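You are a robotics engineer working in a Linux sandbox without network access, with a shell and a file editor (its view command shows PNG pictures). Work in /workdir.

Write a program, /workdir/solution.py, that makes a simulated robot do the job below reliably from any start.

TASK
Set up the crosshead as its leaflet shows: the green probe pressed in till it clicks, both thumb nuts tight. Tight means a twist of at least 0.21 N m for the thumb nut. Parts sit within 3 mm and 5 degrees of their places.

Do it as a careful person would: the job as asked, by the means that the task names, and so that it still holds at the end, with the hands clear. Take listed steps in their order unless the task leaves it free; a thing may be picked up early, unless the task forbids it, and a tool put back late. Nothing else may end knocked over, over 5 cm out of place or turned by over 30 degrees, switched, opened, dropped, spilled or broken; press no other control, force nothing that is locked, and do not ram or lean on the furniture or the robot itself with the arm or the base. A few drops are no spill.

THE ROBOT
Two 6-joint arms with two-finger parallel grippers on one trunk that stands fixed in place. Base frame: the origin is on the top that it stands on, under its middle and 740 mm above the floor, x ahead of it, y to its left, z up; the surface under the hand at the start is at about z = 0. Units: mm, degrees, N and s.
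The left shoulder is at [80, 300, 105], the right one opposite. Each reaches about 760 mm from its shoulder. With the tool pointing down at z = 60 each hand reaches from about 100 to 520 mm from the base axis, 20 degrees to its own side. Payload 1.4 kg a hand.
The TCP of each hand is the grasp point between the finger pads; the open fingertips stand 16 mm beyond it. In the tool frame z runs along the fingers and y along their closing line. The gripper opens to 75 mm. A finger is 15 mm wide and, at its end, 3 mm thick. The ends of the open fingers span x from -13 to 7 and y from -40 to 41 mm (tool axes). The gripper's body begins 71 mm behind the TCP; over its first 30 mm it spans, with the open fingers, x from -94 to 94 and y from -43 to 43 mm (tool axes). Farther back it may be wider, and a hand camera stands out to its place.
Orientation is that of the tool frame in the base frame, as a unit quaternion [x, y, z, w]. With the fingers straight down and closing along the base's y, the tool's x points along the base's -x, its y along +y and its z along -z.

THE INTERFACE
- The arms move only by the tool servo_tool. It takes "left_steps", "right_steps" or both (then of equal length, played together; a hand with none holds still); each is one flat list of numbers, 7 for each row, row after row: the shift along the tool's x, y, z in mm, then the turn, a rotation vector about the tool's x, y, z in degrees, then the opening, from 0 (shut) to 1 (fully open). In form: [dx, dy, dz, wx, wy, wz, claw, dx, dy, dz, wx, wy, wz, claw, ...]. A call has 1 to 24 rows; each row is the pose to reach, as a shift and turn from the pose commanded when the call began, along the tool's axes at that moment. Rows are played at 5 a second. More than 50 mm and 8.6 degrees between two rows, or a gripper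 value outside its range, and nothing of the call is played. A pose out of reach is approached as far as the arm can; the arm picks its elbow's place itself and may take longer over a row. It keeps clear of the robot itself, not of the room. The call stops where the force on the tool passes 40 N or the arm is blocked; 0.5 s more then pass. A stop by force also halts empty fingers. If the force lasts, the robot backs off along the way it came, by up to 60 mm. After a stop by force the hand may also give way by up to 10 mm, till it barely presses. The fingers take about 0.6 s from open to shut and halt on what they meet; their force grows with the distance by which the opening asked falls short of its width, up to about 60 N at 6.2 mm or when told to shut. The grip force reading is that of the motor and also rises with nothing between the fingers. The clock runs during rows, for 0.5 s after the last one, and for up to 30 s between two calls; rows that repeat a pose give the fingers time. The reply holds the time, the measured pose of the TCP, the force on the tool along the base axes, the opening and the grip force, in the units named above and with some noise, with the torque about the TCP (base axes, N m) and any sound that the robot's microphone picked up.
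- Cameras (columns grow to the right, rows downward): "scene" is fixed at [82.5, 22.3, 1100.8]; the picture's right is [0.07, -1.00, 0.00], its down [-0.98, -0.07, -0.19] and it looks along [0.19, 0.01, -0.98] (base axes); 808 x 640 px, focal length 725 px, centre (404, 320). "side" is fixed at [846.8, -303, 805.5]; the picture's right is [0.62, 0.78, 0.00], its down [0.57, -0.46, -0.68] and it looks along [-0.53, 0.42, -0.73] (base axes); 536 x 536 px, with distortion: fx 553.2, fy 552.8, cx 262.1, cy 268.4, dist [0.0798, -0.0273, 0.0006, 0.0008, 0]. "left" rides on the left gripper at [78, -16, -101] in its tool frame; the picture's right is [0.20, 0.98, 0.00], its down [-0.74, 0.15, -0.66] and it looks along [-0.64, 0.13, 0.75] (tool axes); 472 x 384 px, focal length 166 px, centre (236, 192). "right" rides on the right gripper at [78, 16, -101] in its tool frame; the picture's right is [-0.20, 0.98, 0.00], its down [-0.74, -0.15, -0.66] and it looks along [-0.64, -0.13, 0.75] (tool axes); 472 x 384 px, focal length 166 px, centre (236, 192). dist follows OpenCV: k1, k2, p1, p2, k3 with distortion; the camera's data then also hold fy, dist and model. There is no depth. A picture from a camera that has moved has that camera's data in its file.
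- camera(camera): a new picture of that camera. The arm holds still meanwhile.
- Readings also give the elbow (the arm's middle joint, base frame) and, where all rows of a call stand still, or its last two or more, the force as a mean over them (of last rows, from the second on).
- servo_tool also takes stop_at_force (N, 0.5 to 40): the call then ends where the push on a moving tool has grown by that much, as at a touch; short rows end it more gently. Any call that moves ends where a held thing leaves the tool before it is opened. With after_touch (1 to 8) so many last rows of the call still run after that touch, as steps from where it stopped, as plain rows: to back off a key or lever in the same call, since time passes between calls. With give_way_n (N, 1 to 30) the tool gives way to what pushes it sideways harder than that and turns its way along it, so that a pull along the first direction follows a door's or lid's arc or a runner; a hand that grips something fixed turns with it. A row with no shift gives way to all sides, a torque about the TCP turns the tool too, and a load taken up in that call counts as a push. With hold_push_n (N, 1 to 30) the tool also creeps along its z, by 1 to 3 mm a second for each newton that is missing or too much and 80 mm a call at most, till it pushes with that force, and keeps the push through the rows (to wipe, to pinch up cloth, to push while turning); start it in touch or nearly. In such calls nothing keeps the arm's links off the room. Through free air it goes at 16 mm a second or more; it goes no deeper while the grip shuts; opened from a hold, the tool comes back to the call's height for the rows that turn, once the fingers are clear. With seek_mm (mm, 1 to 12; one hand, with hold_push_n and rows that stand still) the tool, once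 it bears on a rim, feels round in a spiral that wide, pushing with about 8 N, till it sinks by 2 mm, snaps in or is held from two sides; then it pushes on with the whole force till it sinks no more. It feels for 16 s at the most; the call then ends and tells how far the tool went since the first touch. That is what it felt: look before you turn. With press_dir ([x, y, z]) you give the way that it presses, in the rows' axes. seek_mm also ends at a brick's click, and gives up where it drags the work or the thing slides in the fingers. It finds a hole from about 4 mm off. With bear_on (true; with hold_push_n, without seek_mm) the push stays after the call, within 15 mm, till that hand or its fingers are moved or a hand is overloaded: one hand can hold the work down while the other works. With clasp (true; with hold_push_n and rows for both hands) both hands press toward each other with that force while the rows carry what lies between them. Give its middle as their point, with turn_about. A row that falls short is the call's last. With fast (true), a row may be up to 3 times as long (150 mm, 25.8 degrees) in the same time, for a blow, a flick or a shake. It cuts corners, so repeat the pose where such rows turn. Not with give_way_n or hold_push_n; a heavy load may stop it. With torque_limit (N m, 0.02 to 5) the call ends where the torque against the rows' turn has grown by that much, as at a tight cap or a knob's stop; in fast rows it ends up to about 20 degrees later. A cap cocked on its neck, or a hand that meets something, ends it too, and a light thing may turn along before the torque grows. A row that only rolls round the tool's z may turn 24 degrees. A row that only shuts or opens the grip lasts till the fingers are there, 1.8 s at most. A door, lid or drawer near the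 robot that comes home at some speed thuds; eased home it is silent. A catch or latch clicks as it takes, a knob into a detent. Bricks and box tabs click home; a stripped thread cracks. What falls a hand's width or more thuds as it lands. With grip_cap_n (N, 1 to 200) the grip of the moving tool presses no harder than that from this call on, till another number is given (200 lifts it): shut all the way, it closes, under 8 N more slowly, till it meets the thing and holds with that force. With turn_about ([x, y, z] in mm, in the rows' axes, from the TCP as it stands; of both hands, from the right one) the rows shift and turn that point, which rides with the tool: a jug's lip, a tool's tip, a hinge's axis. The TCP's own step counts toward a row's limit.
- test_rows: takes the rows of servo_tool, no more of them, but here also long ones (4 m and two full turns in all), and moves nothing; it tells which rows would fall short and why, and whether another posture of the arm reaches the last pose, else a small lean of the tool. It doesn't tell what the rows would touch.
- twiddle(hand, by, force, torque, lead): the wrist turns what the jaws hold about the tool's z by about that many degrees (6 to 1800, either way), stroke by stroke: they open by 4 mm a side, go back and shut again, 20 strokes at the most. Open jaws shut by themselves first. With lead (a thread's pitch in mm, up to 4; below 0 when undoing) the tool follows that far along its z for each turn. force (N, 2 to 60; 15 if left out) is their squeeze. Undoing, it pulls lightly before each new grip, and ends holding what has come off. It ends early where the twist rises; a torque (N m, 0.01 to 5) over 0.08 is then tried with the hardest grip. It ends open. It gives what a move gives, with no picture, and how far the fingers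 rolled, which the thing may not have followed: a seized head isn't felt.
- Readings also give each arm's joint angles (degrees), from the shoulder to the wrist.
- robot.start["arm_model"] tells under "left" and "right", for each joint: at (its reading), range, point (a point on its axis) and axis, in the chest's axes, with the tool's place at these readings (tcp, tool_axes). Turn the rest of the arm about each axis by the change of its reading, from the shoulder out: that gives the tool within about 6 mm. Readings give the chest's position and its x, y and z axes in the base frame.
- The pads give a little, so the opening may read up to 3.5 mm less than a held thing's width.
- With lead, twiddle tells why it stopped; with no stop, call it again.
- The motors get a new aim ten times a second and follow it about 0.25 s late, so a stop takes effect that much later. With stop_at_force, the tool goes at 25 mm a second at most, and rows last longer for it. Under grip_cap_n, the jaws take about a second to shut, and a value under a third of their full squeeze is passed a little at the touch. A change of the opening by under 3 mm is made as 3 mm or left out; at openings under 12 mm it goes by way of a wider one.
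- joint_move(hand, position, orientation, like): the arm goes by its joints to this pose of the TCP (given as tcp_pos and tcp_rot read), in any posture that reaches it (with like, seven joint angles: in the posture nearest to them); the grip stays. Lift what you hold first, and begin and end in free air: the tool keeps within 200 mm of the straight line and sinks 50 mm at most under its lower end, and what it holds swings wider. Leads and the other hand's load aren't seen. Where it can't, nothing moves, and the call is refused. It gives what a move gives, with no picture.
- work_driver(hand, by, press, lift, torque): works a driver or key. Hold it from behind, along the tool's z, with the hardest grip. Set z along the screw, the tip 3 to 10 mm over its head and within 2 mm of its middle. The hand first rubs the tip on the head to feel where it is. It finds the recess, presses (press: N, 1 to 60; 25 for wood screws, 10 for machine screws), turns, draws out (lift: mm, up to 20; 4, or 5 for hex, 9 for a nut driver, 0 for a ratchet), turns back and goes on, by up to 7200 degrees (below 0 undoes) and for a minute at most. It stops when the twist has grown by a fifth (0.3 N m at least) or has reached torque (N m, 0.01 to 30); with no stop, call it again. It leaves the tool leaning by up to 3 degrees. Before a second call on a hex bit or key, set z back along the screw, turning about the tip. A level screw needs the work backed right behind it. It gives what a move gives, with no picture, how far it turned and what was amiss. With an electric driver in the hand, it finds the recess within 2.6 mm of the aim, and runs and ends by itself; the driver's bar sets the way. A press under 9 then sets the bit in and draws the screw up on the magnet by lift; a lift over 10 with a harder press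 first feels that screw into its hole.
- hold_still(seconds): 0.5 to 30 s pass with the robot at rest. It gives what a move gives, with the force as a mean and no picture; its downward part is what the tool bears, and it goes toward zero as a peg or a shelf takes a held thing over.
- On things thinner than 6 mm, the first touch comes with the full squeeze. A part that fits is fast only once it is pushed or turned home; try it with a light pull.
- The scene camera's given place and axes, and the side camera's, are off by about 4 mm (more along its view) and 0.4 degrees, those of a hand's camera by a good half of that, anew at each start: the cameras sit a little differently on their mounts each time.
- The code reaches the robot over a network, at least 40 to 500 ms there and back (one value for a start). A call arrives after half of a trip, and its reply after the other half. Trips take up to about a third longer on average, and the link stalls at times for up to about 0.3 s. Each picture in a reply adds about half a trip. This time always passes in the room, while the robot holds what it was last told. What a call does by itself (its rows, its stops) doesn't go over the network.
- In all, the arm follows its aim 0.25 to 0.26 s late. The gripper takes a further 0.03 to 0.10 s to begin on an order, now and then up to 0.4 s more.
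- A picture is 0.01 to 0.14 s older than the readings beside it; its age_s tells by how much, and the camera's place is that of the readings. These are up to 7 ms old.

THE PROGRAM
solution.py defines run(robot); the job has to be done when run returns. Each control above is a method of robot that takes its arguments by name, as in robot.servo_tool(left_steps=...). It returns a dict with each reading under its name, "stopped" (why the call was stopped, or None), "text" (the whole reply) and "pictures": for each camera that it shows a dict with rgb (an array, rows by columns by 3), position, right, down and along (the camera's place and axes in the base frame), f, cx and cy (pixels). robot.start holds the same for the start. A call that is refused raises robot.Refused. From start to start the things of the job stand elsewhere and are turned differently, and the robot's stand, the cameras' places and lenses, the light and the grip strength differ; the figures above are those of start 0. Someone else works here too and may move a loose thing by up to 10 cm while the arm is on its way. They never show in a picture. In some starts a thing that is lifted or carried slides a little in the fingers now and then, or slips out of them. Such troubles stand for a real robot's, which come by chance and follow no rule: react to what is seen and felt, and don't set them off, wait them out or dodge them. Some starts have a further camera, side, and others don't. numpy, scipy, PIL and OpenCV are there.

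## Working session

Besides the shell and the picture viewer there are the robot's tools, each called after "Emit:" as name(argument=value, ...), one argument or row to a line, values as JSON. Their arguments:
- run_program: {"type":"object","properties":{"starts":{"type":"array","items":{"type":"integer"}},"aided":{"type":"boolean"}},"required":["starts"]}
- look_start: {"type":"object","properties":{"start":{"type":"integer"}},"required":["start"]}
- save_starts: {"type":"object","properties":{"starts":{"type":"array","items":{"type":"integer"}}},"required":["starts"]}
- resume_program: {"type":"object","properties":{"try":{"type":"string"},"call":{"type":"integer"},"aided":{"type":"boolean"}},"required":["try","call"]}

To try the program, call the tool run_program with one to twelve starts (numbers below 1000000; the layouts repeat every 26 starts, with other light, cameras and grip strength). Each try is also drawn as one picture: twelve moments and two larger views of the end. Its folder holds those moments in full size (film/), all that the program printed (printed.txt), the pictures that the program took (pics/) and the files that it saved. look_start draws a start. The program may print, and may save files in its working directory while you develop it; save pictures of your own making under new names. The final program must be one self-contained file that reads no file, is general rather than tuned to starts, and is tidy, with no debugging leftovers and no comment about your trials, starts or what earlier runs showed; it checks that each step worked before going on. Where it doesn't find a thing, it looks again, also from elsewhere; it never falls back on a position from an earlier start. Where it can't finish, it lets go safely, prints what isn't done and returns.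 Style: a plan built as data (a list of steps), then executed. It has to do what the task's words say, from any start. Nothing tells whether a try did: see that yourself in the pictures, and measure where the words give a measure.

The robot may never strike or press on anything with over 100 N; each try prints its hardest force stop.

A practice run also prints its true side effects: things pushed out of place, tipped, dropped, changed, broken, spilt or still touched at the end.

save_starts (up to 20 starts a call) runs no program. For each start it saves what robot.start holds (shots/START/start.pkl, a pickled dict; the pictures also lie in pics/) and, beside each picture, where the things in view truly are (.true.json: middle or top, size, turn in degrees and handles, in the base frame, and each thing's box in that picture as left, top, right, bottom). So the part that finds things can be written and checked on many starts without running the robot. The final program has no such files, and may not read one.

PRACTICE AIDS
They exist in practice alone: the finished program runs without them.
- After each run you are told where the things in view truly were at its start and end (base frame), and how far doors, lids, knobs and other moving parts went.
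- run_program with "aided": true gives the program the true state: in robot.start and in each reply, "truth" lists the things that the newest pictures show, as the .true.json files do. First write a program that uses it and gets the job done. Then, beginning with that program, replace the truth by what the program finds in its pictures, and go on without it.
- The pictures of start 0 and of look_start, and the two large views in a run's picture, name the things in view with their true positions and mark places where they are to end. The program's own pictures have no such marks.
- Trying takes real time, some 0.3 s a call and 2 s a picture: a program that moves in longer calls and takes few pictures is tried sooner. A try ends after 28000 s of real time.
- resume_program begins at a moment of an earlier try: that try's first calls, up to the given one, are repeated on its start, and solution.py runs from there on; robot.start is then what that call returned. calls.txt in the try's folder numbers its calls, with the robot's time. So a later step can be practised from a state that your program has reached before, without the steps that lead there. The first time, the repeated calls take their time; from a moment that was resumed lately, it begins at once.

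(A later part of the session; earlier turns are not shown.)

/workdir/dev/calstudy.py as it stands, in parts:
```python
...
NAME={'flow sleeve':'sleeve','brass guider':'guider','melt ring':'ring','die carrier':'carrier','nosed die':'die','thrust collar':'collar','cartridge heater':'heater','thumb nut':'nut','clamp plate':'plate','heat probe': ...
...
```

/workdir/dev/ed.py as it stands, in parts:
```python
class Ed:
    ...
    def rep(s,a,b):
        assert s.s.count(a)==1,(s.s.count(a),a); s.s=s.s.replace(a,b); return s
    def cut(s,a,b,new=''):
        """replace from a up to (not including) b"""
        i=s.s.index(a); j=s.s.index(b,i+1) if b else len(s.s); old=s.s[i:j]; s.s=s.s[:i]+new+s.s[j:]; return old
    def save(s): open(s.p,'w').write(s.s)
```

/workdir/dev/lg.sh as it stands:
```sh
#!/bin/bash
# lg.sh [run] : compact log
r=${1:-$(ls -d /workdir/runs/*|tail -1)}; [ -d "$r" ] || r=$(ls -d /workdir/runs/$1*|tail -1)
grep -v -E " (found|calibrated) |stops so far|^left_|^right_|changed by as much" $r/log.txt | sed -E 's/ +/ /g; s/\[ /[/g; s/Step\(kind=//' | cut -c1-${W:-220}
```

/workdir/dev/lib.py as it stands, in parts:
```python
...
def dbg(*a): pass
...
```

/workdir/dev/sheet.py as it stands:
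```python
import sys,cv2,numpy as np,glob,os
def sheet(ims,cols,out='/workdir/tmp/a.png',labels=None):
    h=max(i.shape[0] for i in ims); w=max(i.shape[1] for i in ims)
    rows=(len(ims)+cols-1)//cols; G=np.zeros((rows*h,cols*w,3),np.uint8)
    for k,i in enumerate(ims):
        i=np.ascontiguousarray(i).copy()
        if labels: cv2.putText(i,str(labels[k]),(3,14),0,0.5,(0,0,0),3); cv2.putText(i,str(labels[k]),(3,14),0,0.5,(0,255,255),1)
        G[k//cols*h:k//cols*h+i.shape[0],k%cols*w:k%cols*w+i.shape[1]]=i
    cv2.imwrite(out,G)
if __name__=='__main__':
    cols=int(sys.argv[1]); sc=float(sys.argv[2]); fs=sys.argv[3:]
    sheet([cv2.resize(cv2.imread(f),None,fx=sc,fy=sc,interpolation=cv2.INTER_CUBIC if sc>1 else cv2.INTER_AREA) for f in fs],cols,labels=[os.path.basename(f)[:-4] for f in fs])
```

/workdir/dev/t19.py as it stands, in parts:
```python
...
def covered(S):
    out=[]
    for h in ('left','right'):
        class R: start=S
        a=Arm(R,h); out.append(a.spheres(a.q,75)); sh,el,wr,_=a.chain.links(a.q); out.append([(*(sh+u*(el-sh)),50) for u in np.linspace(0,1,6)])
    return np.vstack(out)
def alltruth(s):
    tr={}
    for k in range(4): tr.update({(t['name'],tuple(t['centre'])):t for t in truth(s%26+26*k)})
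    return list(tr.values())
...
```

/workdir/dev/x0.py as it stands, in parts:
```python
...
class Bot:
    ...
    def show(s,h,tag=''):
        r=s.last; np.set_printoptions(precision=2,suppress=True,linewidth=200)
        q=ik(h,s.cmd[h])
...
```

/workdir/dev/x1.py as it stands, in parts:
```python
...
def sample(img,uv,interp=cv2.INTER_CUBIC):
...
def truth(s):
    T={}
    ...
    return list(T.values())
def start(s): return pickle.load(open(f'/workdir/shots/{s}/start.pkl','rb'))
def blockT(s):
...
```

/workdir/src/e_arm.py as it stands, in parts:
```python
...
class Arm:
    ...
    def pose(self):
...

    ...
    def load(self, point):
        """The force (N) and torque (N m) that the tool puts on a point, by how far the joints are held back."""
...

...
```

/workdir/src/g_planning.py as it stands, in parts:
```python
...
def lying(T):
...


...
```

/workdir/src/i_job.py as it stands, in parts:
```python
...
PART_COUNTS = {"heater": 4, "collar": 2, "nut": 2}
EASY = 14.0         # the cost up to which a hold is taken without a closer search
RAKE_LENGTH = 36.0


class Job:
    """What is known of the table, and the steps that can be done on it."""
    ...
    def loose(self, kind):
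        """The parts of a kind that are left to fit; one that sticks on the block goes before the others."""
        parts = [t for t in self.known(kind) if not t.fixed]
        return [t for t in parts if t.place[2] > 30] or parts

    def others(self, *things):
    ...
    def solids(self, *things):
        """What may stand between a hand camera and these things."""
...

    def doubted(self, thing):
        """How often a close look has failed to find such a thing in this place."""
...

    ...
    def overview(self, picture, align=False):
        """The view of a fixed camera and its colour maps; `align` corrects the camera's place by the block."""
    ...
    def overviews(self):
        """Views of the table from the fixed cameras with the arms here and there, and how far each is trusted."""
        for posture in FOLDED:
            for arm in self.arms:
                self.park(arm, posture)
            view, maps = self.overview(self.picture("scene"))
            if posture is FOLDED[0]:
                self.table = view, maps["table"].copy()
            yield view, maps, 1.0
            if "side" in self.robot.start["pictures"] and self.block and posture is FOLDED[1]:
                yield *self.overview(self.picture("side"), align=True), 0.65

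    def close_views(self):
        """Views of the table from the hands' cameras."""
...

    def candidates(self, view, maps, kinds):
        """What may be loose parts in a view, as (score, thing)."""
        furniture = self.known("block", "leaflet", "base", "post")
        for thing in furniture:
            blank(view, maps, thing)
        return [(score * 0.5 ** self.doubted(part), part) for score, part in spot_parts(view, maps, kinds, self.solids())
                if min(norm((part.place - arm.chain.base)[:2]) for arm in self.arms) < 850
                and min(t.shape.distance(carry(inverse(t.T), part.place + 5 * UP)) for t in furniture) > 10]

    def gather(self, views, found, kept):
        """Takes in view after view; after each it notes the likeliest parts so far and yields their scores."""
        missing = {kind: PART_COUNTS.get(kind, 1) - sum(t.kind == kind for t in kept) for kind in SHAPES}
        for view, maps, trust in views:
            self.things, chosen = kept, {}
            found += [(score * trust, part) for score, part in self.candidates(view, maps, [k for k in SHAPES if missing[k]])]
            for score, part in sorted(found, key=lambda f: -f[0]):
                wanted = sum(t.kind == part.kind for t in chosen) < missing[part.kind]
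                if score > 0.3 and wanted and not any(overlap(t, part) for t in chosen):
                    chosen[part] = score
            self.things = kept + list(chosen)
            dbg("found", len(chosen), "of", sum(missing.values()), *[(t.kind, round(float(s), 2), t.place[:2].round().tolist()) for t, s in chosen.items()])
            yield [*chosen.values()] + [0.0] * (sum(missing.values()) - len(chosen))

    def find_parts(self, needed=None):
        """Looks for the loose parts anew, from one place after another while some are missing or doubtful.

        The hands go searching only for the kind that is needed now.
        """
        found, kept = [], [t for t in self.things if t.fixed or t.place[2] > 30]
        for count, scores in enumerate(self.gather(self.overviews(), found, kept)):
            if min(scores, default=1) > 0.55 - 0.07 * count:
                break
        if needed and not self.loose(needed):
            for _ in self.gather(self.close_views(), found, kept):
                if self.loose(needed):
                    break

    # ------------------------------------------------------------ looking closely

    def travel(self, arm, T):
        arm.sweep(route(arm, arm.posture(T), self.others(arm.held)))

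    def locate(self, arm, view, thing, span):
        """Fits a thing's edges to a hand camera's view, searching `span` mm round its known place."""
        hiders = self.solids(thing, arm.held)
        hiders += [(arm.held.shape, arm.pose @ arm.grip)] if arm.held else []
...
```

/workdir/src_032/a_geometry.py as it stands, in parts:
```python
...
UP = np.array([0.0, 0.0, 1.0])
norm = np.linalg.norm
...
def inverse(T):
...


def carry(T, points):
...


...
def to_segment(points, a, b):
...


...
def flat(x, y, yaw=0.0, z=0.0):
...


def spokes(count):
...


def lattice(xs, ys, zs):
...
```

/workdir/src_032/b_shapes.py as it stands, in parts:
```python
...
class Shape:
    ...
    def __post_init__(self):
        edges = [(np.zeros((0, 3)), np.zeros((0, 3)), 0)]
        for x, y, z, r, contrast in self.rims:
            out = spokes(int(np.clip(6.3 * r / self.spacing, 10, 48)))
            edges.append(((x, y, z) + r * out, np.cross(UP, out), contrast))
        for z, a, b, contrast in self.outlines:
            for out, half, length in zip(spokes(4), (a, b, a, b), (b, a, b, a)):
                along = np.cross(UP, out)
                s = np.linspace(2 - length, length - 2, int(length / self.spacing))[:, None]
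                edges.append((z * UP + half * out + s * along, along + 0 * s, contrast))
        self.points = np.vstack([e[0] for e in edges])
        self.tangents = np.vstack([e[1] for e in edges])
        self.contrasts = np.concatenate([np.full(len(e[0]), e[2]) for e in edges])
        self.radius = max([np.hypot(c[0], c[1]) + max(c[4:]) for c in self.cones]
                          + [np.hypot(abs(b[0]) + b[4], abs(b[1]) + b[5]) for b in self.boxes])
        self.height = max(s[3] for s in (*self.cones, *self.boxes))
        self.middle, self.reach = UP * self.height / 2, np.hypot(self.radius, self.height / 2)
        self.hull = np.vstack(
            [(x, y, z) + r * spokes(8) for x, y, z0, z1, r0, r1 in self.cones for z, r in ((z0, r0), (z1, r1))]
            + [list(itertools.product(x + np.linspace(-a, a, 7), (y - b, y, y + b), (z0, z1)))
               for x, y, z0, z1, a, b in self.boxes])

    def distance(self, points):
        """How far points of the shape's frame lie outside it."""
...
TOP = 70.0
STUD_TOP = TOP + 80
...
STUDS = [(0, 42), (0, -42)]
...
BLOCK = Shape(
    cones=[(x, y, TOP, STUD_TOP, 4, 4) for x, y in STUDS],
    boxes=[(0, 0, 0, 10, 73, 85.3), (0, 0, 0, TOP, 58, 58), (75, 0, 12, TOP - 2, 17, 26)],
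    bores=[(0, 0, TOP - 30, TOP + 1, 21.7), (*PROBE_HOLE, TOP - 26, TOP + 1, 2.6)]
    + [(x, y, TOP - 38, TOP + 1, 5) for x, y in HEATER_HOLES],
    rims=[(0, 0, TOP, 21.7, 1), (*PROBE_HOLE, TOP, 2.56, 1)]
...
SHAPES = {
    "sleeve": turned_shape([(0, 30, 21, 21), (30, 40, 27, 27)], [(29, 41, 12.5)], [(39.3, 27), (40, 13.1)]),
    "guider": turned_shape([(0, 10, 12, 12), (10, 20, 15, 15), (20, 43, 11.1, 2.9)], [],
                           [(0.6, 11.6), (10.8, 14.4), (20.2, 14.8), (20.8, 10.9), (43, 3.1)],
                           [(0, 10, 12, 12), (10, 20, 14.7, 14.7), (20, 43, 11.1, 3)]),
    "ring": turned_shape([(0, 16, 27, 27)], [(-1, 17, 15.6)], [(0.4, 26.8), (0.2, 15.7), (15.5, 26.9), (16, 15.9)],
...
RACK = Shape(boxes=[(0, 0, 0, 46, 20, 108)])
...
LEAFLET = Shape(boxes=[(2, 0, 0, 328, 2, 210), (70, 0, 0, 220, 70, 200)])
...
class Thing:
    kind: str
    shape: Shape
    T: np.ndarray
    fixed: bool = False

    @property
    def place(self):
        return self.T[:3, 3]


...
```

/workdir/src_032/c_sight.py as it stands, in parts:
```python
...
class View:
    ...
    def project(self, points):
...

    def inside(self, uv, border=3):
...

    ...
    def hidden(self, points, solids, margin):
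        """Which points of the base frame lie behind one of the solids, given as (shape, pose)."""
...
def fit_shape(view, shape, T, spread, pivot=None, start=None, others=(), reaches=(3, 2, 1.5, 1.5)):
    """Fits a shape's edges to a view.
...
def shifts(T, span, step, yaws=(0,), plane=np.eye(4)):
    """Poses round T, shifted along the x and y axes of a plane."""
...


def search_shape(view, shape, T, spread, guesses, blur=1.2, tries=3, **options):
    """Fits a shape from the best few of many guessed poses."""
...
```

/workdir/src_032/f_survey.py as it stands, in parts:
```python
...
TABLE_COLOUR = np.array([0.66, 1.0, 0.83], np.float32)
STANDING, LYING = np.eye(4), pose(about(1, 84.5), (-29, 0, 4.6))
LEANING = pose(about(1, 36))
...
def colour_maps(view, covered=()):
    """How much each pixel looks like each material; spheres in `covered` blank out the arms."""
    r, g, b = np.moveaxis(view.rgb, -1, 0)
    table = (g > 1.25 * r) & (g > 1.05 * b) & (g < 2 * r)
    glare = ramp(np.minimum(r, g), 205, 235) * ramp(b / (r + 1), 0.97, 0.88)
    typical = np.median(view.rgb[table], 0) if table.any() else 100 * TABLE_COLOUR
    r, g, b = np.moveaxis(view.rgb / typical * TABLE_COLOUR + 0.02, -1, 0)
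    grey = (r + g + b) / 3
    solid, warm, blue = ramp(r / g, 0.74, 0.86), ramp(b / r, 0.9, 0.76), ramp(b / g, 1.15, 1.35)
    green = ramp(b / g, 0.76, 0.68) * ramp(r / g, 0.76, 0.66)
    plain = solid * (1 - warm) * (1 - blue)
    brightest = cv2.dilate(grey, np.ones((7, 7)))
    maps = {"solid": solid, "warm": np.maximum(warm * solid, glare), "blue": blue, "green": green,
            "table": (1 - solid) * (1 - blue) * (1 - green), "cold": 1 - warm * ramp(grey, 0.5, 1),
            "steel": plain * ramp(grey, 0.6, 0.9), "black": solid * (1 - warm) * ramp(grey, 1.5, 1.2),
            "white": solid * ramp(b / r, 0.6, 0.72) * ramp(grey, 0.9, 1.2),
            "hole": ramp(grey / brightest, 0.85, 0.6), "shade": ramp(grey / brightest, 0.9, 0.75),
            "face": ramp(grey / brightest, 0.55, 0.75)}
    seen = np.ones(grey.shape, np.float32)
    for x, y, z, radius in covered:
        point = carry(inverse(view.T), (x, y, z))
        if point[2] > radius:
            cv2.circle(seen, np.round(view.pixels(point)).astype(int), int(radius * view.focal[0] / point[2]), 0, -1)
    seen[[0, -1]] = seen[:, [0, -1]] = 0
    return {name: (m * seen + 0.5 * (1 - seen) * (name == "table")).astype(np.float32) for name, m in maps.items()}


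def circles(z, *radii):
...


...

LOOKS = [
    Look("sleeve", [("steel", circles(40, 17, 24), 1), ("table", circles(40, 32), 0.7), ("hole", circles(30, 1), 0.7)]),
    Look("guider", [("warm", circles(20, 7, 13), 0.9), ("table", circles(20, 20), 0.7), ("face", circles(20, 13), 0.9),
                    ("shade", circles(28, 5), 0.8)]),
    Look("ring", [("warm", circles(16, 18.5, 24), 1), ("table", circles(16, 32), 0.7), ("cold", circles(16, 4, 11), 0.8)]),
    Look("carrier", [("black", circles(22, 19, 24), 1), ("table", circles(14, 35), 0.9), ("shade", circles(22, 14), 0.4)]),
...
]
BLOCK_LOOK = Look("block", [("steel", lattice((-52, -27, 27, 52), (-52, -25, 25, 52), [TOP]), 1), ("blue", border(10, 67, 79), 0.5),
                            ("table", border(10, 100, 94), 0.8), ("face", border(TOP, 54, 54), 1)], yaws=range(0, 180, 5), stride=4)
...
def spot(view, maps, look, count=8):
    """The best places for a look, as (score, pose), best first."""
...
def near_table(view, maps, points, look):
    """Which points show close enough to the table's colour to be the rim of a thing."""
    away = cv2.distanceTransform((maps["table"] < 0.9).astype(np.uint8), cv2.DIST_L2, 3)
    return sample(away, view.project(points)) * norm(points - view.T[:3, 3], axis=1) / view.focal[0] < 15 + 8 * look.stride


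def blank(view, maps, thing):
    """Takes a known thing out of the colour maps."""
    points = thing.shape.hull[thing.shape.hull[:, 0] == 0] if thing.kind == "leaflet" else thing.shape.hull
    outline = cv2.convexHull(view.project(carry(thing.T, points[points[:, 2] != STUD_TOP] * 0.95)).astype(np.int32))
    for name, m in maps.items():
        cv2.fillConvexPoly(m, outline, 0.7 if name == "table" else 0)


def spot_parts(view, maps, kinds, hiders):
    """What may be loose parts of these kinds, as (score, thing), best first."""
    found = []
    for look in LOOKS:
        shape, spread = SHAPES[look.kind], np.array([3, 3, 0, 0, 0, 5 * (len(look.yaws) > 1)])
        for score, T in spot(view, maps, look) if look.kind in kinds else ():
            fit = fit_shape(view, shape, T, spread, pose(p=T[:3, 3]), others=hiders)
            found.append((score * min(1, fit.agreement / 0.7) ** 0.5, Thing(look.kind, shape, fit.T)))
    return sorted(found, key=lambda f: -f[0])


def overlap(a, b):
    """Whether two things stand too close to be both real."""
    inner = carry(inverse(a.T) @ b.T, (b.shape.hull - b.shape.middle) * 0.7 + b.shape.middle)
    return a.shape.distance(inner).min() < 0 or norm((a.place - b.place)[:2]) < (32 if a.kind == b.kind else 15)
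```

View /workdir/tmp/a.png

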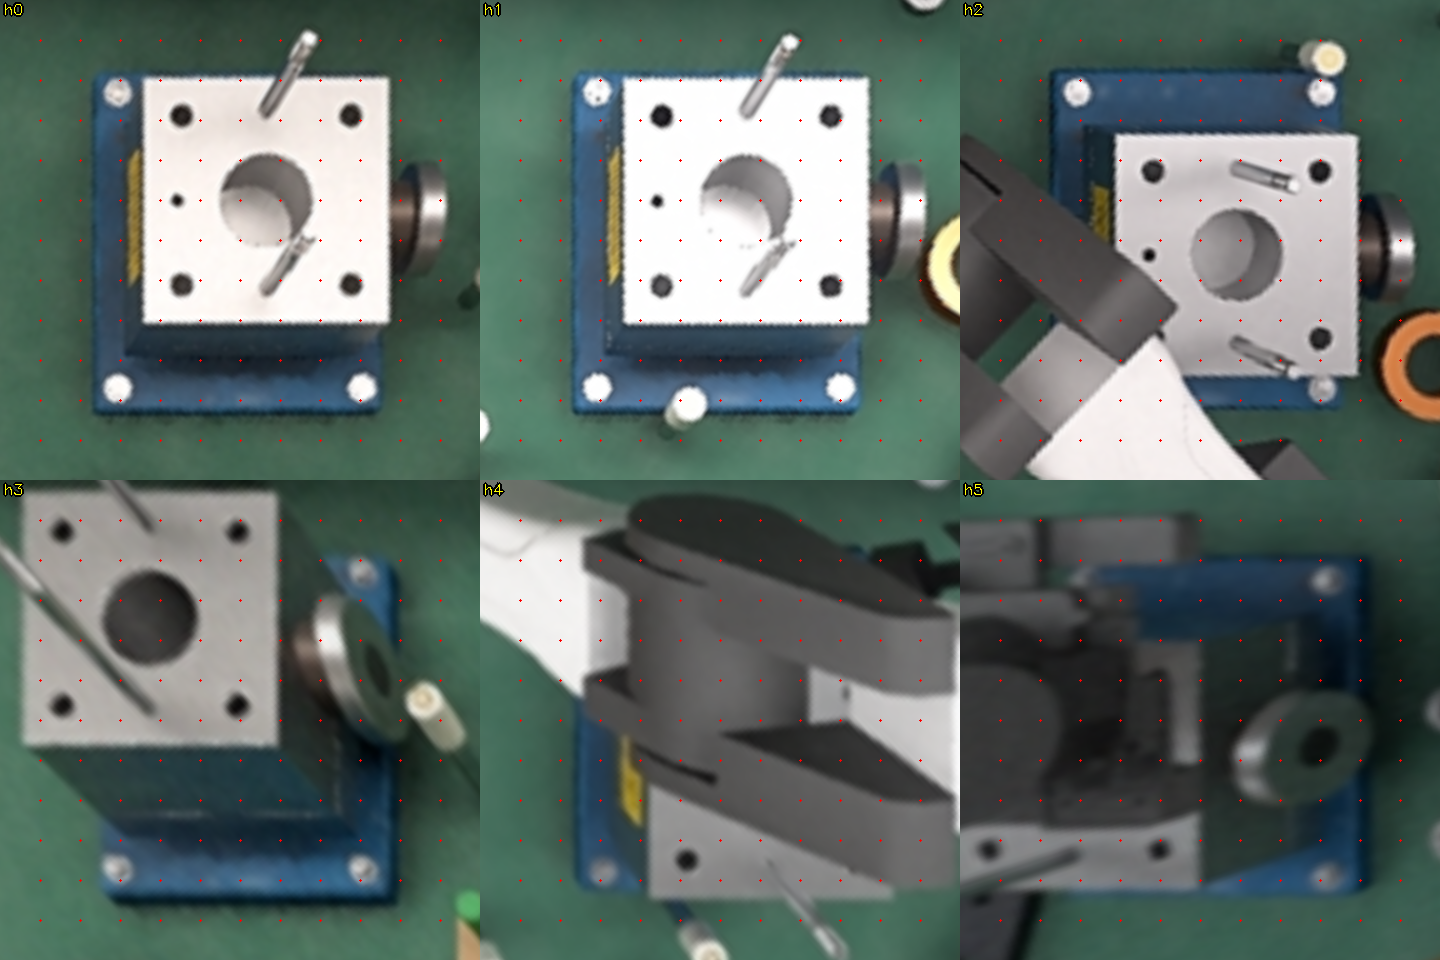

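```bash
cd /workdir/dev; cat ed.py; cp -r ../src ../src_034; cat > /tmp/e.py <<'E'
from ed import Ed
e=Ed('b_')
e.rep('''        self.hull = np.vstack(
            [(x, y, z) + r * spokes(8) for x, y, z0, z1, r0, r1 in self.cones for z, r in ((z0, r0), (z1, r1))]
            + [list(itertools.product(x + np.linspace(-a, a, 7), (y - b, y, y + b), (z0, z1)))
               for x, y, z0, z1, a, b in self.boxes])
''','''        self.pieces = [np.vstack([(x, y, z0) + r0 * spokes(8), (x, y, z1) + r1 * spokes(8)])
                       for x, y, z0, z1, r0, r1 in self.cones]
        self.pieces += [lattice(x + np.linspace(-a, a, 7), (y - b, y, y + b), (z0, z1)) for x, y, z0, z1, a, b in self.boxes]
        self.hull = np.vstack(self.pieces)
''')
e.rep('''    cones=[(x, y, TOP, STUD_TOP, 4, 4) for x, y in STUDS],
''','''    cones=[(x, y, TOP, STUD_TOP, 4, 4) for x, y in STUDS] + [(x, y, 10, 15, 7, 7) for x in (-61, 61) for y in (-74, 74)],
''')
e.save()
e=Ed('f_')
e.rep('''    seen = np.ones(grey.shape, np.float32)
''','''    maps["dim"], maps["ground"] = 1 - maps["white"], maps["table"] + 0.8 * blue
    seen = np.ones(grey.shape, np.float32)
''')
e.rep('''(name == "table")).astype''','''(name in BACKDROPS)).astype''')
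e.rep('''STANDING, LYING =''','''BACKDROPS = ("table", "ground", "dim")
STANDING, LYING =''')
s=e.s
a,b=s.index('LOOKS = ['),s.index('BLOCK_LOOK =')
e.s=s[:a]+s[a:b].replace('"table"','"ground"')+s[b:]
e.rep('''("face", circles(58, 1), 1), ("ground", circles(58, 12.5), 0.7)]),''','''("face", circles(58, 1), 1), ("dim", circles(56, 12.5), 0.7),
                    ("ground", circles(50, 16), 0.45)]),''')
e.rep('''(maps["table"] < 0.9)''','''(maps["ground"] < 0.75)''')
e.cut('def blank(','def overlap(','''def blank(view, maps, thing):
    """Takes a known thing out of the colour maps, but for the block's base, against which parts still show."""
    for piece in thing.shape.pieces[:1 if thing.kind == "leaflet" else None]:
        if piece[:, 2].max() > 10 or thing.kind != "block":
            outline = cv2.convexHull(view.project(carry(thing.T, piece)).round().astype(np.int32))
            for name, m in maps.items():
                cv2.fillConvexPoly(m, outline, 0.7 * (name in BACKDROPS))


def spot_parts(view, maps, kinds, hiders):
    """What may be loose parts of these kinds."""
    for look in LOOKS:
        shape, spread = SHAPES[look.kind], np.array([3, 3, 0, 0, 0, 5 * (len(look.yaws) > 1)])
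        for score, T in spot(view, maps, look, 14) if look.kind in kinds else ():
            options = dict(pivot=pose(p=T[:3, 3]), others=hiders)
            fit = fit_shape(view, shape, T, spread, **options)
            if score > 0.6 > fit.agreement:
                fit = search_shape(view, shape, T, spread, shifts(T, 4, 1), 0.8, 2, reaches=(1.5, 1.5), **options)
            yield Thing(look.kind, shape, fit.T, trust=score * min(1, fit.agreement / 0.7))


def shows_bare(view, maps, part, hiders):
    """Whether a view shows bare table where a part should be."""
    look = next(look for look in LOOKS if look.kind == part.kind and lying(look.rest) == lying(part.T))
    points = (carry(part.T, look.zones[0][1])[:, None] + circles(0, 0, 6)[11:]).reshape(-1, 3)
    uv = view.project(points)
    if not view.inside(uv).all() or sample(maps["table"], uv).mean() < 0.9:
        return False
    return not view.hidden(points[::13], hiders, 5).any()


''')
e.save()
e=Ed('b_'); e.rep('''    fixed: bool = False
''','''    fixed: bool = False
    trust: float = 1.0  # how sure it is that the thing is there
'''); e.save()
e=Ed('i_')
e.cut('    def candidates(','    # ------------------------------------------------------------ looking closely','''    def candidates(self, view, maps, kinds):
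        """What may be loose parts in a view."""
        furniture = [t for t in self.things if t.fixed and t.kind != "rack"]
        for thing in furniture:
            blank(view, maps, thing)
        return [part for part in spot_parts(view, maps, kinds, self.solids())
                if min(norm((part.place - arm.chain.base)[:2]) for arm in self.arms) < 850
                and min(t.shape.distance(carry(inverse(t.T), part.place + 5 * UP)) for t in furniture) > 0]

    def gather(self, views, seen, found, kept):
        """Takes in view after view; after each it notes the likeliest parts so far and yields the least trust in them."""
        missing = {kind: PART_COUNTS.get(kind, 1) - sum(t.kind == kind for t in kept) for kind in SHAPES}
        for view, maps, trust in views:
            self.things, chosen = kept, []
            seen.append((view, maps))
            for part in self.candidates(view, maps, [kind for kind in SHAPES if missing[kind]]):
                part.trust *= trust * 0.4 ** self.doubted(part)
                found.append(part)
            for part in sorted(found, key=lambda t: -t.trust):
                wanted = part.trust > 0.25 and sum(t.kind == part.kind for t in chosen) < missing[part.kind]
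                if wanted and not any(overlap(t, part) for t in chosen):
                    chosen += [part] * all(not shows_bare(*other, part, self.solids()) for other in seen)
            self.things = kept + chosen
            dbg("found", len(chosen), "of", sum(missing.values()), *[(t.kind, round(float(t.trust), 2), t.place[:2].round().tolist()) for t in chosen])
            yield min([t.trust for t in chosen], default=1) * (len(chosen) == sum(missing.values()))

    def find_parts(self, needed=None):
        """Looks for the loose parts anew, from one place after another while some are missing or doubtful.

        The hands go searching only for the kind that is needed now.
        """
        notes = [], [], [t for t in self.things if t.fixed or t.place[2] > 30]
        any(trust > SURE for trust in self.gather(self.overviews(), *notes))
        if needed and not self.sure_of(needed):
            any(self.sure_of(needed) for _ in self.gather(self.close_views(), *notes))

''')
e.rep('''        return [t for t in parts if t.place[2] > 30] or parts
''','''        return [t for t in parts if t.place[2] > 30] or [t for t in parts if t.trust > SURE] or parts

    def sure_of(self, kind):
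        return any(t.trust > SURE for t in self.loose(kind))
''')
e.rep('''RAKE_LENGTH = 36.0
''','''SURE = 0.6          # the trust from which a part is not looked for any further
RAKE_LENGTH = 36.0
''')
e.rep('align=True), 0.65','align=True), 0.8')
e.save()
E
PYTHONPATH=. python /tmp/e.py; cat > t45.py <<'E'
"""gather on the start pictures"""
from lib import *
from calstudy import NAME
from x1 import blockT
from t19 import alltruth, covered
import sys
for s in map(int,sys.argv[1:]):
    S=start(s)
    class R: start=S
    job=Job(R); B=blockT(s%26); job.block=Thing('block',BLOCK,B,True); leaf=pickle.load(open(f'/workdir/tmp/leaf{s%26}.pkl','rb'))
    while not (isinstance(leaf,np.ndarray) and leaf.shape==(4,4)): leaf=leaf[-1] if isinstance(leaf,tuple) else leaf[0]
    job.things+=[job.block,Thing('leaflet',LEAFLET,leaf,True),Thing('rack',RACK,B@flat(145,-218),True)]
    t0=time.time(); views=[(*job.overview(S['pictures'][c],True),w) for c,w in (('scene',1),('side',.8))]
    found=[]; list(job.gather(views,[],found,list(job.things)))
    tr=[t for t in truth(s) if t['name'] in NAME]; cov=covered(S)
    ch=[t for t in job.things if not t.fixed]; msg=[]
    def match(t,x): return NAME[t['name']]==x.kind and norm((np.array(t['centre'])-carry(x.T,x.shape.middle))[:2])<14
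    for x in ch:
        ok=any(match(t,x) for t in alltruth(s))
        if not ok: msg.append('FALSE %s%s %.2f %s'%(x.kind,'L'*int(lying(x.T)),x.trust,x.place[:2].round()))
        elif x.trust<SURE: msg.append('weak %s %.2f'%(x.kind,x.trust))
    for t in tr:
        c=np.array(t['centre'],float)
        if not any(match(t,x) for x in ch):
            vis=''.join(str(int(v.inside(v.project(c),14) and (to_segment(cov[:,:3],c,v.T[:3,3])-cov[:,3]).min()>15 and not v.hidden(c[None],job.solids(*ch)+[(LEAFLET,leaf)],8)[0])) for v,_,_ in views)
            if '1' in vis: msg.append('miss %s %s %s %.2f'%(NAME[t['name']],c[:2],vis,max([x.trust for x in found if match(t,x)],default=0)))
    print(s,'%.0fs'%(time.time()-t0),'; '.join(msg),flush=True)
E
export OMP_NUM_THREADS=1; (python t45.py $(seq 26 38) > /tmp/o1 2>&1 & python t45.py $(seq 39 51) > /tmp/o2 2>&1; wait); cat /tmp/o1 /tmp/o2
```

```text
class Ed:
    def __init__(s,n):
        import glob; s.p=glob.glob('/workdir/src/%s*.py'%n)[0]; s.s=open(s.p).read()
    def rep(s,a,b):
        assert s.s.count(a)==1,(s.s.count(a),a); s.s=s.s.replace(a,b); return s
    def cut(s,a,b,new=''):
        """replace from a up to (not including) b"""
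        i=s.s.index(a); j=s.s.index(b,i+1) if b else len(s.s); old=s.s[i:j]; s.s=s.s[:i]+new+s.s[j:]; return old
    def save(s): open(s.p,'w').write(s.s)
26 5s weak carrier 0.55
27 5s 
Traceback (most recent call last):
  File "/workdir/dev/t45.py", line 19, in <module>
    ok=any(match(t,x) for t in alltruth(s))
  File "/workdir/dev/t45.py", line 19, in <genexpr>
    ok=any(match(t,x) for t in alltruth(s))
           ~~~~~^^^^^
  File "/workdir/dev/t45.py", line 17, in match
    def match(t,x): return NAME[t['name']]==x.kind and norm((np.array(t['centre'])-carry(x.T,x.shape.middle))[:2])<14
                           ~~~~^^^^^^^^^^^
KeyError: 'die polish tin'
39 5s 
Traceback (most recent call last):
  File "/workdir/dev/t45.py", line 19, in <module>
    ok=any(match(t,x) for t in alltruth(s))
  File "/workdir/dev/t45.py", line 19, in <genexpr>
    ok=any(match(t,x) for t in alltruth(s))
           ~~~~~^^^^^
  File "/workdir/dev/t45.py", line 17, in match
    def match(t,x): return NAME[t['name']]==x.kind and norm((np.array(t['centre'])-carry(x.T,x.shape.middle))[:2])<14
                           ~~~~^^^^^^^^^^^
KeyError: 'tooling clipboard'
```

```bash
cd /workdir/dev; sed -i "s/return NAME\[t\['name'\]\]==x.kind/return NAME.get(t['name'])==x.kind/" t45.py; python - <<'E'
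from lib import *
from calstudy import NAME
from t19 import alltruth
for s in range(26):
    print(s,[(t['name'],np.round(t['centre']).astype(int).tolist(),t.get('size')) for t in alltruth(s) if t['name'] not in NAME])
E
export OMP_NUM_THREADS=1; (python t45.py $(seq 26 38) > /tmp/o1 2>&1 & python t45.py $(seq 39 51) > /tmp/o2 2>&1; wait); cat /tmp/o1 /tmp/o2
```

```text
0 [('die polish tin', [680, -405, 18], [59.0, 59.0, 35.0])]
1 [('crosshead leaflet', [675, 164, 133], [420.0, 193.0, 265.0])]
2 [('die polish tin', [680, -405, 18], [59.0, 59.0, 35.0])]
3 [('copper paste tin', [710, -345, 30], [71.0, 71.0, 60.0])]
4 [('tooling clipboard', [650, 305, 6], [160.0, 230.0, 12.0])]
5 [('copper paste tin', [293, -357, 30], [71.0, 71.0, 60.0]), ('die polish tin', [194, -414, 18], [59.0, 59.0, 35.0])]
6 [('tooling clipboard', [244, 392, 6], [160.0, 230.0, 12.0])]
7 [('copper paste tin', [293, -357, 30], [71.0, 71.0, 60.0])]
8 [('crosshead leaflet', [664, 197, 133], [420.0, 193.0, 265.0])]
9 [('crosshead leaflet', [664, 184, 133], [420.0, 193.0, 265.0])]
10 [('tooling clipboard', [244, 392, 6], [160.0, 230.0, 12.0])]
11 [('tooling clipboard', [650, 305, 6], [160.0, 230.0, 12.0])]
12 [('crosshead leaflet', [679, 225, 133], [420.0, 193.0, 265.0])]
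13 [('crosshead leaflet', [409, 381, 133], [420.0, 193.0, 265.0])]
14 [('tooling clipboard', [244, 392, 6], [160.0, 230.0, 12.0])]
15 [('crosshead leaflet', [685, 141, 133], [420.0, 193.0, 265.0])]
16 [('crosshead leaflet', [678, 203, 133], [420.0, 193.0, 265.0])]
17 [('crosshead leaflet', [665, 263, 133], [420.0, 193.0, 265.0])]
18 [('tooling clipboard', [650, 305, 6], [160.0, 230.0, 12.0])]
19 [('crosshead leaflet', [653, 283, 133], [420.0, 193.0, 265.0])]
20 [('tooling clipboard', [244, 392, 6], [160.0, 230.0, 12.0])]
21 [('tooling clipboard', [650, 305, 6], [160.0, 230.0, 12.0])]
22 [('die polish tin', [680, -405, 18], [59.0, 59.0, 35.0])]
23 [('crosshead leaflet', [651, 275, 133], [420.0, 193.0, 265.0])]
24 [('crosshead leaflet', [657, 338, 133], [420.0, 193.0, 265.0])]
25 [('crosshead leaflet', [687, 302, 133], [420.0, 193.0, 265.0])]
26 5s weak carrier 0.55
27 5s 
28 5s FALSE die 0.25 [526. 127.]
29 5s weak ring 0.56
30 5s FALSE heater 0.43 [-109. -639.]; weak nut 0.30; miss heater [ 353. -353.] 01 0.00
31 5s 
32 4s 
33 5s 
34 5s weak carrier 0.59; FALSE collar 0.41 [527. 450.]; miss guider [210. 346.] 01 0.00; miss collar [166. 280.] 01 0.00
35 6s FALSE die 0.26 [656. 698.]
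36 5s 
37 5s 
38 5s weak guider 0.59; FALSE die 0.29 [ 703. -298.]
39 4s 
40 5s FALSE heater 0.52 [795. -10.]; FALSE heater 0.51 [857.  28.]; weak plate 0.31; FALSE guider 0.27 [ 531. -165.]
41 6s 
42 5s 
43 5s weak guider 0.38
44 5s FALSE heater 0.60 [ 586. -327.]; FALSE probe 0.57 [ 463. -292.]; miss heater [ 392. -338.] 01 0.00
45 4s FALSE die 0.61 [ 529. -139.]
46 5s weak nut 0.40; miss ring [ 278. -287.] 01 0.00
47 5s 
48 6s 
49 5s 
50 5s 
51 5s FALSE ring 0.27 [485. 329.]
```

```bash
cd /workdir/dev; for s in 0 22; do echo == $s; W=170 ./lg.sh /workdir/runs/034_start$s | awk '/STATE 14/{p=1} /STATE 16/{p=0} p' | grep -v -E "swept|locate|#[0-9]+ grip" | head -75; done
```

```text
== 0
301 t393 STATE 14 call 301
301 t393 hold probe left 6.97 tilt 30 [1.51 0. 37.75] -40 0 bank -0.00
306 t408 sighted probe [472.07 -12.31 18.47] [470.53 -9.11 21.98] 0.97
308 t410 sighted probe [473.95 -10.16 20.06] [471.31 -8.31 21.99] 0.89
313 t415 at grasp [0.09 0.63 -1.28 0.12 0.13 -0.08] [-4. 2.2 -0.6]
314 t416 shut 12.30 60.60 [-0.91 0.64 -1.73 0.09 -0.03 -0.06] [-0.74 0.38 0.12]
316 t417 TRUTH heat probe [470. -6. 82.] 1
318 t421 TRUTH heat probe [280. 123. 105.] 0
320 t422 TRUTH heat probe [281. 125. 97.] 1
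321 t423 above -1.15 0.00 [-0.96 0.66 2.73]
322 t425 peck [-0.77 0.01 -0.56] [0.05 -1.48 -2.39 0.3 -0.19 0.12]
323 t426 sank [-1.52 0.47 -1.08] [0.27 -0.38 -4.52 0.11 0.12 0.06]
324 t426 TRUTH heat probe [281. 126. 93.] 1
324 t426 stopped at [-0.32 0.48 23.74] [0.66 0. ]
324 t426 slid [-1.85 0.46 0.71]
328 t429 above -0.66 -0.00 [-1.38 0.45 2.42]
329 t430 peck [0.74 -0.25 -2.42] [-0.58 -0.36 -1.73 -0. -0.25 0.02]
330 t432 sank [-0.45 -0.55 -6.26] [-0.09 0.41 -2.33 0.01 0.21 0.02]
332 t434 sank [-0.12 -0.66 -8.26] [0.39 -0.9 -4.23 0.28 0.21 0.1 ]
334 t436 sank [0.06 -0.07 -8.55] [0.36 0.07 -4.87 -0. 0.08 -0.01]
335 t436 TRUTH heat probe [282. 125. 84.] 2
335 t436 stopped at [-0.22 -0.21 15.58] [0.66 0. ]
339 t440 #122 inspect probe agree 0.85 n 105
339 t440 verified probe 0.85 105 5.82 [0.46 0.57 0.58 0.60 0.84 0.85 0.83 0.42 0.42]
339 t440 TROUBLE the probe stands too high
344 t452 hold probe right 11.43 tilt 40 [3.08 0. 38.54] 0 0 bank -0.00
347 t463 sighted probe [283.18 121.56 60.21] [282.19 121.43 60.81] 0.81
349 t465 sighted probe [283.83 120.79 60.39] [283.3 120.87 60.8 ] 0.72
353 t470 at grasp [0.15 -0.38 -0.49 0.09 0.02 0.19] [-0.3 1.4 0.6]
354 t470 shut 12.30 59.60 [-0.16 -0.8 -0.2 0.13 0.11 0.08] [-0.8 -1.6 -0.15]
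356 t473 TRUTH heat probe [282. 124. 136.] 2
358 t474 TRUTH heat probe [281. 126. 100.] 2
361 t476 above -1.48 0.00 [-2.01 0.22 2.66]
362 t478 peck [-1.43 0.51 -4.15] [-0.1 0.18 0.39 -0.06 0.06 -0.03]
363 t479 sank [-0.92 -0.3 -7.51] [0.36 0.19 -1.49 0.07 0.03 0. ]
365 t481 sank [-0.73 -0.81 -8.5 ] [0.15 0.58 -4.55 -0.2 0.11 -0.17]
367 t484 sank [-0.48 -0.9 -8.35] [0.28 1.22 -4.41 -0.39 0.19 -0.27]
368 t484 stopped at [-0.29 -0.18 16.01] [1.48 0. ]
372 t487 #132 inspect probe agree 0.85 n 104
372 t487 verified probe 0.85 104 6.41 [0.39 0.39 0.41 0.57 0.52 0.85 0.78 0.47 0.45]
372 t487 TROUBLE the probe stands too high
378 t502 hold probe left 11.50 tilt 60 [6. 0. 39.76] 0 0 bank -0.00
381 t511 sighted probe [278.63 120.31 61.73] [279.33 120.38 61.4 ] 0.93
383 t513 sighted probe [279.8 121.47 62.23] [281.56 121.67 61.48] 0.87
387 t518 at grasp [0.02 -0.01 0.74 -0.03 0.01 0.19] [-1. 2.1 -0.4]
388 t519 shut 12.30 59.80 [-0.17 -0.41 0.87 0.07 -0.13 0.02] [-0.56 -0.57 1.29]
392 t522 TRUTH heat probe [282. 124. 105.] 3
397 t526 above -1.99 0.00 [-1.93 -0.1 2.69]
398 t528 peck [0.04 -0.06 -1.92] [0.17 -0.19 -2.18 -0.05 -0.36 -0.16]
399 t529 sank [-1.96 -0.79 -5.31] [-0.37 0.64 -3.76 -0.05 -0.01 -0.07]
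400 t530 sank [-0.23 -0.04 -8.9 ] [3.35 -0.68 -6.98 -0.15 -0.83 -0.38]
402 t532 sank [-0.4 -0.23 -10.21] [1.46 1.1 -5.4 -0.19 0.01 -0.31]
404 t535 sank [0.03 -0.05 -10.63] [0.2 0.57 -4.78 -0.08 -0.03 -0.13]
405 t535 stopped at [-0.42 -0.11 14.63] [1.99 0. ]
409 t538 #142 inspect probe agree 0.73 n 108
409 t538 verified probe 0.73 108 5.75 [0.44 0.46 0.46 0.43 0.60 0.73 0.65 0.61 0.46]
409 t538 TROUBLE the probe stands too high
414 t550 hold probe right 15.65 tilt 68 [6.7 0. 40.08] 5 5 bank -0.00
418 t567 sighted probe [279.22 122.96 62.81] [284.07 119.86 60.82] 0.62
422 t572 at grasp [-0.17 0.55 -0.82 -0.29 -0.01 -0.09] [-0.5 0.2 1.2]
423 t573 shut 12.30 59.80 [-0.19 0.66 -1.06 -0.28 -0.05 0.09] [-0.53 0.88 1.57]
425 t575 TRUTH heat probe [281. 124. 129.] 3
427 t576 TRUTH heat probe [279. 127. 103.] 3
429 t578 TRUTH heat probe [278. 125. 96.] 3
430 t579 above -2.12 0.00 [-2.44 -0.45 2.6 ]
431 t580 peck [-1.49 0.47 0.12] [0.09 0.11 -1.96 0.13 -0.38 0.13]
432 t581 sank [-1.9 -0.01 -1.01] [-0.27 0.45 -4.78 -0.1 0.01 -0.16]
433 t582 sank [-1.83 -0.09 -1. ] [-0.01 0.17 -4.84 -0.05 0.07 -0.06]
434 t582 TRUTH heat probe [275. 125. 93.] 4
434 t582 stopped at [-3.72 0.44 24.49] [1.19 0.19]
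434 t582 slid [-4.23 0.18 0.53]
438 t586 above -1.19 -0.19 [-1.44 -0.55 2.55]
439 t587 peck [-1. 1.1 1.15] [0.82 -0.16 -2.45 0.22 -0.34 0.22]
440 t588 sank [-1.92 0.99 -0.05] [1.14 -1.6 -5.66 0.42 -0.38 0.76]
441 t590 sank [-2.12 1.09 -0.08] [0.75 -1.59 -5.53 0.39 -0.21 0.57]
== 22
273 t374 STATE 14 call 273
273 t374 hold probe left 6.96 tilt 30 [1.51 0. 37.75] -40 0 bank -0.00
275 t378 sighted probe [483.22 -7.31 17.59] [479.95 -3.13 21.99] 0.98
277 t380 sighted probe [481.43 -6.44 19.68] [478.36 -4.55 21.98] 0.97
280 t384 at grasp [-0.93 0.36 -1.13 -0.02 0. -0.12] [3.5 -1.9 0.6]
281 t385 shut 12.40 56.50 [0.25 0.74 0.75 -0.21 0.03 -0.08] [0.75 -0.87 0.6 ]
283 t386 TRUTH heat probe [470. -6. 79.] 1
285 t390 TRUTH heat probe [281. 124. 103.] 1
287 t392 TRUTH heat probe [283. 125. 96.] 1
290 t395 above -1.15 0.00 [-0.83 0.61 2.13]
291 t396 peck [-0.55 -0.3 -3.82] [-0.45 -0.14 -1.07 -0.02 -0.2 -0.04]
292 t397 sank [-0.25 -0.56 -7.45] [0.72 -0.93 -3.86 0.11 -0.17 -0.02]
294 t400 sank [-1.02 -0.6 -9.27] [-0.2 -0.18 -5.11 0.06 -0.1 0.03]
296 t402 sank [-1.28 -0.37 -9.55] [0.29 -0.5 -4.94 0.14 0.06 0.05]
297 t402 TRUTH heat probe [283. 125. 84.] 1
297 t402 stopped at [0.18 -0.53 15.16] [1.15 0. ]
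301 t406 #112 inspect probe agree 0.86 n 101
301 t406 verified probe 0.86 101 5.62 [0.40 0.48 0.47 0.56 0.86 0.84 0.85 0.44 0.43]
301 t406 TROUBLE the probe stands too high
306 t418 hold probe left 11.60 tilt 60 [6. 0. 39.76] 0 0 bank 0.00
309 t428 sighted probe [290.93 125.4 60.22] [290.09 125.5 60.61] 0.94
311 t430 sighted probe [289.96 126.16 61.71] [292.47 126.45 60.75] 0.81
314 t434 at grasp [-0.13 0.12 0.16 0.14 -0.11 -0.15] [0.7 -0.2 1.4]
315 t435 shut 12.20 57.20 [0.8 -0.24 0.6 -0.07 -0.1 -0.41] [-0.24 1.42 0.83]
317 t437 TRUTH heat probe [282. 125. 134.] 1
322 t441 above -1.99 0.00 [-2.26 0.1 3.58]
323 t443 peck [-0.9 -0.83 -0.95] [1.19 -1.84 -2.66 0.26 -0.11 0.26]
324 t444 sank [-0.83 0.12 -2.67] [-2.38 -1.03 -4.09 0.22 -0.27 0.25]
325 t445 sank [-1.28 0.17 -3.97] [-0.16 0.02 -3.96 0.04 0.19 0.06]
326 t446 sank [0.55 0.57 -7.69] [0.99 -1.8 -3.83 0.2 -0.45 0.12]
328 t448 sank [0.51 0.51 -10. ] [-0.89 -0.75 -4.87 0.15 -0.13 0.25]
330 t451 sank [0.73 0.26 -10.1 ] [-0.62 0.18 -4.72 -0.03 -0.12 0.02]
331 t451 stopped at [0.85 0.19 15.18] [1.31 -0.33]
335 t455 #122 inspect probe agree 0.88 n 108
335 t455 verified probe 0.88 108 6.25 [0.41 0.47 0.47 0.50 0.55 0.88 0.60 0.67 0.43]
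335 t455 TROUBLE the probe stands too high
340 t467 hold probe right 11.84 tilt 45 [3.89 0. 38.89] 0 0 bank 0.00
343 t478 sighted probe [290.53 125.81 62.04] [291.52 126.07 61.26] 0.91
345 t480 sighted probe [292.84 125.52 61.32] [292.91 125.35 61.26] 0.85
352 t488 at grasp [0.05 0.48 0.8 -0.04 -0.08 0.22] [0.3 -4. -3. ]
353 t489 shut 12.20 57.30 [-0.18 0.45 0.85 -0.13 0.07 0.2 ] [0.29 2.23 0.35]
355 t491 TRUTH heat probe [283. 125. 137.] 1
357 t492 TRUTH heat probe [283. 124. 101.] 1
363 t497 above -1.63 0.00 [-1.84 -0.18 0.85]
364 t498 peck [-0.85 -0.15 0.16] [0.18 -0.41 -2.69 0.28 -0.27 0.19]
365 t500 sank [-2.22 0.05 -0.59] [0.31 -1.09 -5.52 0.34 -0.11 0.27]
366 t501 sank [-2.36 0.02 -1.39] [-0.13 -0.1 -4.87 0.02 -0.04 0.02]
367 t502 sank [-1.84 -0.2 -1.08] [-0.06 0.13 -4.97 -0.03 0.02 -0.03]
368 t502 TRUTH heat probe [280. 125. 93.] 2
368 t502 stopped at [-2.42 0.82 24.54] [1.03 -0.06]
368 t502 slid [-3.25 1. 0.74]
371 t505 above -1.03 0.06 [-0.18 0.2 2.75]
372 t506 peck [-1.58 0.74 -3.27] [0.03 0.73 0.6 -0.26 0.14 -0.19]
373 t508 sank [-1.65 0.65 -6.6 ] [-0.57 0.37 -3.85 -0.18 -0.02 -0.12]
375 t510 sank [-2.27 0.73 -7.76] [0.21 1.17 -4.23 -0.37 0.16 -0.24]
377 t513 sank [-1.75 0.41 -7.94] [-0.13 -0.03 -4.67 -0. -0.03 -0.03]
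378 t513 stopped at [-1.67 0.19 16.35] [1.03 -0.06]
382 t517 #134 inspect probe agree 0.89 n 106
382 t517 verified probe 0.89 106 6.68 [0.32 0.45 0.43 0.53 0.59 0.89 0.84 0.50 0.45]
382 t517 TROUBLE the probe stands too high
388 t531 hold probe right 16.61 tilt -27 [-2.92 0. 38.46] -180 -180 bank -0.00
392 t549 sighted probe [290.9 125.76 56.29] [289.99 124.14 61.67] 0.99
394 t551 sighted probe [292.31 124.33 62.55] [292.04 124.18 61.68] 0.96
399 t556 at grasp [-0.52 0.04 0.24 0.08 -0.05 -0.05] [0.1 1. -0.3]
400 t557 shut 12.40 57.50 [-0.48 0.34 0.38 -0.02 -0.05 -0.08] [-0.22 -1.47 -0.33]
408 t564 above 1.06 0.00 [1.46 0.44 1.45]
409 t566 peck [0.41 0.55 -1.52] [0.5 -0.28 -1.16 0.14 -0.05 0.12]
410 t567 sank [3.98 -0.12 -8.13] [-0.21 -0.76 -3.89 0.12 -0.1 0.08]
412 t569 sank [3.91 -0.14 -9.66] [0.22 0.51 -4.45 -0.18 0.07 -0.08]
414 t572 sank [2.98 0.44 -9.42] [0.28 -0.04 -4.97 0.01 -0. 0.03]
415 t572 stopped at [1.13 0.63 16.63] [-1.06 0. ]
419 t575 #144 inspect probe agree 0.88 n 78
419 t575 verified probe 0.88 78 6.30 [0.43 0.53 0.58 0.59 0.70 0.88 0.88 0.84 0.60]
419 t575 TROUBLE the probe stands too high
425 t592 hold probe left 18.62 tilt 38 [2.68 0. 38.35] -25 -25 bank 0.00
```

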